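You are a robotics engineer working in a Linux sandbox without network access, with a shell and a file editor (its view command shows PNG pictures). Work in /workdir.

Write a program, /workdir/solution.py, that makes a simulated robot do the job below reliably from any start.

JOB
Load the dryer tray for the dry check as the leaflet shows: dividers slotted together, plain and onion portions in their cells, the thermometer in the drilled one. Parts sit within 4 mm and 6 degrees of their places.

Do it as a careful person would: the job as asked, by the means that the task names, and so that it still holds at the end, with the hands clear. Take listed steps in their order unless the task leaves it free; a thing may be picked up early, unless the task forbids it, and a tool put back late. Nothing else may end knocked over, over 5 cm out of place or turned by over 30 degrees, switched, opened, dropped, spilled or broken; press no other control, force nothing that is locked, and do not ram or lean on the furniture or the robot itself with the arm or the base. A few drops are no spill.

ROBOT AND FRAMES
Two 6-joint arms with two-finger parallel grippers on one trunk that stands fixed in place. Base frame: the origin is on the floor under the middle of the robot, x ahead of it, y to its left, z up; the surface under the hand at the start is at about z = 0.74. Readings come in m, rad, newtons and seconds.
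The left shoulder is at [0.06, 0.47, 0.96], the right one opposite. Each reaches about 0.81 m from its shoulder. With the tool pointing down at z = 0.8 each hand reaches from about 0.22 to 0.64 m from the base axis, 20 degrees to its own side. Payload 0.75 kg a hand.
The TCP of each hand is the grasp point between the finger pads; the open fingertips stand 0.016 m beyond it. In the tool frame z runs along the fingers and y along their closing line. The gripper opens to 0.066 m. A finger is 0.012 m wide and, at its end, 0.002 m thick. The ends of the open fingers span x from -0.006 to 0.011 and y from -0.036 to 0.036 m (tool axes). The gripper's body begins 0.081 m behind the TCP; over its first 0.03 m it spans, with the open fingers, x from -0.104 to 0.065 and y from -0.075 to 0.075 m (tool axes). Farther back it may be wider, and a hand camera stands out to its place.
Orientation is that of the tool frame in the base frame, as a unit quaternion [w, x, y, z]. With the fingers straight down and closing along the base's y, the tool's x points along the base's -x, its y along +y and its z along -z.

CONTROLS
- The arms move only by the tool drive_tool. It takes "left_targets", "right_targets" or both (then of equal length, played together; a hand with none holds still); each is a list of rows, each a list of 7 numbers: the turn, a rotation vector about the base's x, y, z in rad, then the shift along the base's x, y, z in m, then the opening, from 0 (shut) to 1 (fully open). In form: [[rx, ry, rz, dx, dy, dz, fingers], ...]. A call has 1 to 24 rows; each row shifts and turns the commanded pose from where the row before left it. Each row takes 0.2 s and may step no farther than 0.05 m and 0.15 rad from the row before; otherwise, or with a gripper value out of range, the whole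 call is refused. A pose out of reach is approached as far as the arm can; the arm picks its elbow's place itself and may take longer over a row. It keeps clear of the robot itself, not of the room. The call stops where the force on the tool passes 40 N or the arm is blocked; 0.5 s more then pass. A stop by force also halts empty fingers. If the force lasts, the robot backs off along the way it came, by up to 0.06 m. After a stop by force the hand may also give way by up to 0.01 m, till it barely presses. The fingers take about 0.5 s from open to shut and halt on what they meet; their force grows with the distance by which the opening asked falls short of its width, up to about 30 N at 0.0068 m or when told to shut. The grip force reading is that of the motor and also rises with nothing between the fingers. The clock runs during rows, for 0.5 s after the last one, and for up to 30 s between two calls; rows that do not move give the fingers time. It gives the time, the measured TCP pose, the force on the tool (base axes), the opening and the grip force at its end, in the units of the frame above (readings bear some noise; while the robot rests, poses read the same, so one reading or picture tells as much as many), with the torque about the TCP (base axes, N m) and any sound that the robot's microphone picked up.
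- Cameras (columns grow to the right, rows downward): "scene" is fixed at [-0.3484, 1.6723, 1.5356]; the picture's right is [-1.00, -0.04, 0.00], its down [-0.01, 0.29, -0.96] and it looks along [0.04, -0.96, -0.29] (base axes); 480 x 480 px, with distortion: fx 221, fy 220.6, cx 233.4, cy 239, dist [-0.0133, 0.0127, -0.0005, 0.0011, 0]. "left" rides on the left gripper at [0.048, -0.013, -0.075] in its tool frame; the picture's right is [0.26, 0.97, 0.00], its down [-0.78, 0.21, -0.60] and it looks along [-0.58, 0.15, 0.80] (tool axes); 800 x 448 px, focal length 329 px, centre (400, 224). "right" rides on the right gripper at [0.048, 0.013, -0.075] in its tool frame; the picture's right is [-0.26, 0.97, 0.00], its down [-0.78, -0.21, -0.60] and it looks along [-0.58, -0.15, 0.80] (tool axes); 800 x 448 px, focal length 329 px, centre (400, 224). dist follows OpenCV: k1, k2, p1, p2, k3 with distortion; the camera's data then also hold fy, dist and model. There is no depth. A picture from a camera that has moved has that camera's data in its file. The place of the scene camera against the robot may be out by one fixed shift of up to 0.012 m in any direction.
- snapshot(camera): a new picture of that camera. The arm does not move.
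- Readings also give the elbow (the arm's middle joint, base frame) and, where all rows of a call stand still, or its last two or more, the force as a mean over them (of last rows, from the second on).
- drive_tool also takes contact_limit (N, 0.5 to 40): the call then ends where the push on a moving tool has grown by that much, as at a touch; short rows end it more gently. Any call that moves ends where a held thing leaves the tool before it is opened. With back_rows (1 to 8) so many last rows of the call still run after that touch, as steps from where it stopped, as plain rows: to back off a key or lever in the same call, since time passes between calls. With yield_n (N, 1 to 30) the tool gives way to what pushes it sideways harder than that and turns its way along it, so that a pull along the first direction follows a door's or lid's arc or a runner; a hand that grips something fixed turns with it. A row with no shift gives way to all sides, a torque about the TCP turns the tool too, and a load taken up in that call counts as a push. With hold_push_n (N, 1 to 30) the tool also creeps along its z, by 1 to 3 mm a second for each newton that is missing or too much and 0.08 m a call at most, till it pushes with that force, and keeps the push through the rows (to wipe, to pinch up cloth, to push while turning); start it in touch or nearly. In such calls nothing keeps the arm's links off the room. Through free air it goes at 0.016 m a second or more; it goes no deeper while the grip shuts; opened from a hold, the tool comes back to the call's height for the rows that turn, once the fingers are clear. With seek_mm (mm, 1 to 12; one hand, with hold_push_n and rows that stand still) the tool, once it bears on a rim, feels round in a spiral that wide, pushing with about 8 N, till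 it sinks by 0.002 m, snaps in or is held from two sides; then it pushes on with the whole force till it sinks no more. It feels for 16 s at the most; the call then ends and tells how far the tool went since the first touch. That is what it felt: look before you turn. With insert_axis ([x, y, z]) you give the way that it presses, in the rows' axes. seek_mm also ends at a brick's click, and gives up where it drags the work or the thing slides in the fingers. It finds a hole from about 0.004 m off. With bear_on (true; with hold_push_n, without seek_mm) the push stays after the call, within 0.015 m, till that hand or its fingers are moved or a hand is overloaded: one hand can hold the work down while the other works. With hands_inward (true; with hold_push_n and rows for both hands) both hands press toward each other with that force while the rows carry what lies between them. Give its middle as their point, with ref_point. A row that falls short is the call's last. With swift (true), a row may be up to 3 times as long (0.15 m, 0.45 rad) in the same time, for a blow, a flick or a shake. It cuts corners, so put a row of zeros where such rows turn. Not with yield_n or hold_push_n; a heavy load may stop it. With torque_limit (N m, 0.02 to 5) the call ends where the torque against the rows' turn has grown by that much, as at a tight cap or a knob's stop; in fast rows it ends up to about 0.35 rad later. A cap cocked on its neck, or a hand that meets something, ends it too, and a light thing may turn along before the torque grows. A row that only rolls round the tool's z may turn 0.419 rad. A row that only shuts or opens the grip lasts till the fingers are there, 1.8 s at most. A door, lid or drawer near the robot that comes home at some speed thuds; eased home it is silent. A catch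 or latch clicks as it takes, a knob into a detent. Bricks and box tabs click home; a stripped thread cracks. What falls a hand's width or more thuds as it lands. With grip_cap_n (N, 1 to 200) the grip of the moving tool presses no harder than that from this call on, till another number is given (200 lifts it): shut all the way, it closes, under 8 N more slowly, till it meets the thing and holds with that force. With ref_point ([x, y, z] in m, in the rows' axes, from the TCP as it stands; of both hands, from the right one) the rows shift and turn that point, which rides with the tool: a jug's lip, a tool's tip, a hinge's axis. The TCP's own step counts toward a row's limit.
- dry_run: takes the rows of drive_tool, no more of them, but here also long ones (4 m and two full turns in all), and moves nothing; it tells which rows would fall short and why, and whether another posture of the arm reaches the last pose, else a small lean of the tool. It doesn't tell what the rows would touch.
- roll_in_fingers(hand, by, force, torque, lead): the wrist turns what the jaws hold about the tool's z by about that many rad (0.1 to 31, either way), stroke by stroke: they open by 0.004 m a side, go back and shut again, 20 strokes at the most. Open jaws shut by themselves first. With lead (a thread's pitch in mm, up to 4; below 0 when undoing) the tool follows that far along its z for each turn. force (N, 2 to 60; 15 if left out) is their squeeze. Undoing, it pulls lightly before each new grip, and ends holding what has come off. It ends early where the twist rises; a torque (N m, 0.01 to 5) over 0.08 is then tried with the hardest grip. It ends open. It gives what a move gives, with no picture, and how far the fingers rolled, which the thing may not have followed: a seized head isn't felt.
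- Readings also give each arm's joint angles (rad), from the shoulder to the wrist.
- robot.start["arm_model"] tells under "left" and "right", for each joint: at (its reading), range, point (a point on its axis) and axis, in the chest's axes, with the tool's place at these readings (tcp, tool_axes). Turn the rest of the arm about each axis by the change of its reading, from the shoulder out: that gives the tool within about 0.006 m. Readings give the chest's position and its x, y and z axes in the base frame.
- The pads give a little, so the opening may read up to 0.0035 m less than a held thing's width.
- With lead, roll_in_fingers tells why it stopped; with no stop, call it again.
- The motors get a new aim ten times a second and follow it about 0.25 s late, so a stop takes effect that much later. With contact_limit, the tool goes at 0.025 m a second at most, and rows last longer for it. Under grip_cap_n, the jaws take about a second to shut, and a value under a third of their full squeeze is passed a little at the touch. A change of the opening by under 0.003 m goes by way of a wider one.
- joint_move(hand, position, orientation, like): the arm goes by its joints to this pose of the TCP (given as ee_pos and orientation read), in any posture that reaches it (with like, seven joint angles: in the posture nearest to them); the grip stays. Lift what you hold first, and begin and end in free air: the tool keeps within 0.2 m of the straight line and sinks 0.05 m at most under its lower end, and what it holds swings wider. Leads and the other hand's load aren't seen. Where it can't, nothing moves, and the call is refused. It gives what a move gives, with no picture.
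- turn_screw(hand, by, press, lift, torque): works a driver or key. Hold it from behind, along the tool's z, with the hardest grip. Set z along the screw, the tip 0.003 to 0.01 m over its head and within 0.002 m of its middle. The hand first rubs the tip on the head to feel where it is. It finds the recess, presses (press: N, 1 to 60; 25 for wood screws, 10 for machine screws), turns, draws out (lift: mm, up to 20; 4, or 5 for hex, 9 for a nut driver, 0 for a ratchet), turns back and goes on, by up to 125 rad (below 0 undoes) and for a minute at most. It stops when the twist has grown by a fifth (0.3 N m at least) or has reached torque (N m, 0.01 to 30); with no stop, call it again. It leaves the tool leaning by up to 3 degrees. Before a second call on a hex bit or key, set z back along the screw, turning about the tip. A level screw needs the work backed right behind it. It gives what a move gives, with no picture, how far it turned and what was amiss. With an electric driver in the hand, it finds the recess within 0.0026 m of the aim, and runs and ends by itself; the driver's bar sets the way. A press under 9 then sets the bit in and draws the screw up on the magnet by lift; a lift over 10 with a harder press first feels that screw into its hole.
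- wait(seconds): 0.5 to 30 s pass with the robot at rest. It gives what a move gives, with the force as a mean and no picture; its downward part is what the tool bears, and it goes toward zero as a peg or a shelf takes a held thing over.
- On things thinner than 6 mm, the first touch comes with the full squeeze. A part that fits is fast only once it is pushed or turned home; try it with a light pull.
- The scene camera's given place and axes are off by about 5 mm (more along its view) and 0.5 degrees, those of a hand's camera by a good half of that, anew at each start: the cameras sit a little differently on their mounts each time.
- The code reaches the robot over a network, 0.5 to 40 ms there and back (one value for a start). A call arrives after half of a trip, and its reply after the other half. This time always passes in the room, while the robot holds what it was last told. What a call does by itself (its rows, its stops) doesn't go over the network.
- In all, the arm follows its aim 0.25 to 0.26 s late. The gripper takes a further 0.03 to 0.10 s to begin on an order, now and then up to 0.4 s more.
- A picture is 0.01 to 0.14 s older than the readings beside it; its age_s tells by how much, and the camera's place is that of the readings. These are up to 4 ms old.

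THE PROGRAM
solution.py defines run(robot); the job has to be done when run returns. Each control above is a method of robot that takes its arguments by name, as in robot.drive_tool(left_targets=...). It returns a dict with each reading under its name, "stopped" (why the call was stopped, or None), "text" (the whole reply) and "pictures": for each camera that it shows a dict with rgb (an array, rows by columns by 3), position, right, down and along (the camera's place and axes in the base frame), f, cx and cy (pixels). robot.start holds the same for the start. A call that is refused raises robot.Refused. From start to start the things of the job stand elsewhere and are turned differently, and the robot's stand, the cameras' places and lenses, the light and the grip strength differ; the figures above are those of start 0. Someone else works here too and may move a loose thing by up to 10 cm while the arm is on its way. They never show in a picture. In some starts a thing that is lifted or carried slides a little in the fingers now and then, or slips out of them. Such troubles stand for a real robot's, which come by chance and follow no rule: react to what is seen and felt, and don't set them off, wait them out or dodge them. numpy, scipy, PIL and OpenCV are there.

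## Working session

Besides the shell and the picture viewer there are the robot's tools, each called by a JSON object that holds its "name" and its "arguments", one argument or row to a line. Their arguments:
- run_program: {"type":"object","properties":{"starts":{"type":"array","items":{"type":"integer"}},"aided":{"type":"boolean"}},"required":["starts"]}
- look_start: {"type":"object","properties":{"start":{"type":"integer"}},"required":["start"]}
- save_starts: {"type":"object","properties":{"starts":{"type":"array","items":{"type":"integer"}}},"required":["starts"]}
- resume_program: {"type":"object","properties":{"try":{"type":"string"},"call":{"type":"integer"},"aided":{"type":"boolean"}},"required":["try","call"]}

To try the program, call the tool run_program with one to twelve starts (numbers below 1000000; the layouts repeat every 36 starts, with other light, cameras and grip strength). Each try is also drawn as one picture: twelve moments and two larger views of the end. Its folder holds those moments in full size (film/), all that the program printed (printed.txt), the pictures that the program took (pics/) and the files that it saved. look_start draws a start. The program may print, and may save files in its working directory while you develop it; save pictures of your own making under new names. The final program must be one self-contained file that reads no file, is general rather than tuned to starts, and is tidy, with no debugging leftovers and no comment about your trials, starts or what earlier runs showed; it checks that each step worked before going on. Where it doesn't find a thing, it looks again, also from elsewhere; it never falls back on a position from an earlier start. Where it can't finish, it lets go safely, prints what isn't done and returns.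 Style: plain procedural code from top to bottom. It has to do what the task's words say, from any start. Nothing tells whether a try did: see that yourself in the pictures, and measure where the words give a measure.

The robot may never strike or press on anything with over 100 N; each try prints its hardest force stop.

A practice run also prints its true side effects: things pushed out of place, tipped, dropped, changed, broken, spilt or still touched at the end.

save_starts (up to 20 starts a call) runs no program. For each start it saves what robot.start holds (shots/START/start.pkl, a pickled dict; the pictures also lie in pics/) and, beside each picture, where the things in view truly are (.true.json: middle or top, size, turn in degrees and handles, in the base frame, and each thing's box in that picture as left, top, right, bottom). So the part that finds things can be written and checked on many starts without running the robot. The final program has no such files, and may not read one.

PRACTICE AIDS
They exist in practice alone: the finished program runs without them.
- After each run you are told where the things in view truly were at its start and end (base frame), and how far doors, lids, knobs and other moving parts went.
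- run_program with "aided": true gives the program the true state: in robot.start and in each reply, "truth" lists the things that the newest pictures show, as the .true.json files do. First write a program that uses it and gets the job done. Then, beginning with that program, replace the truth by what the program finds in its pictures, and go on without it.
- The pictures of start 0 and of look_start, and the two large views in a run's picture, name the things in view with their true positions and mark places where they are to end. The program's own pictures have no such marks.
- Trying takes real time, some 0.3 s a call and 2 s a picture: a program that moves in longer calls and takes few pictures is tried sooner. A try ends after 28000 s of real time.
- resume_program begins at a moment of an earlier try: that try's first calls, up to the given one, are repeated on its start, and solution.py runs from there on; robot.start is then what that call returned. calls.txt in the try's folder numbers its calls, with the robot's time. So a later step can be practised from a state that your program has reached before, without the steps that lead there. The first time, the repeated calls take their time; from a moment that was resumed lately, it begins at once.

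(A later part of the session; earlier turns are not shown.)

View /workdir/v/m734.png

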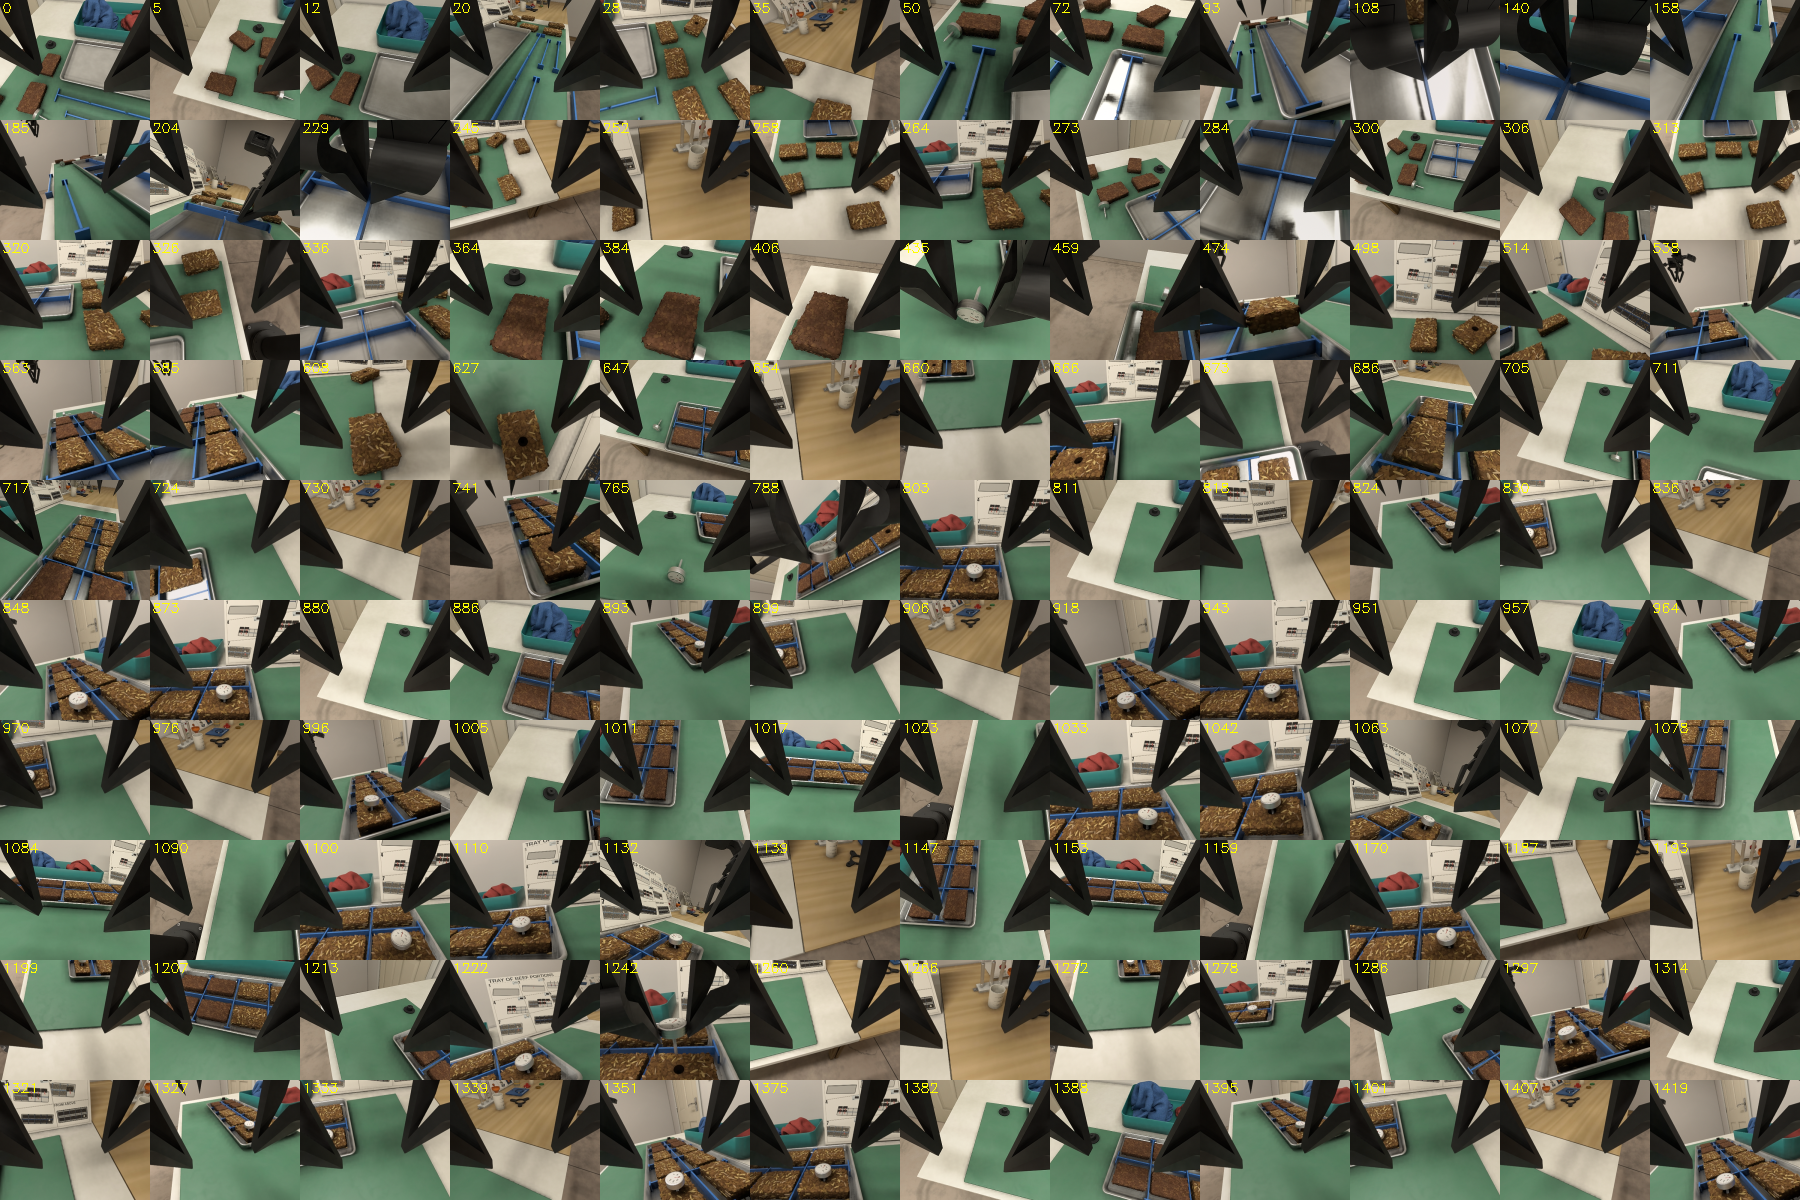

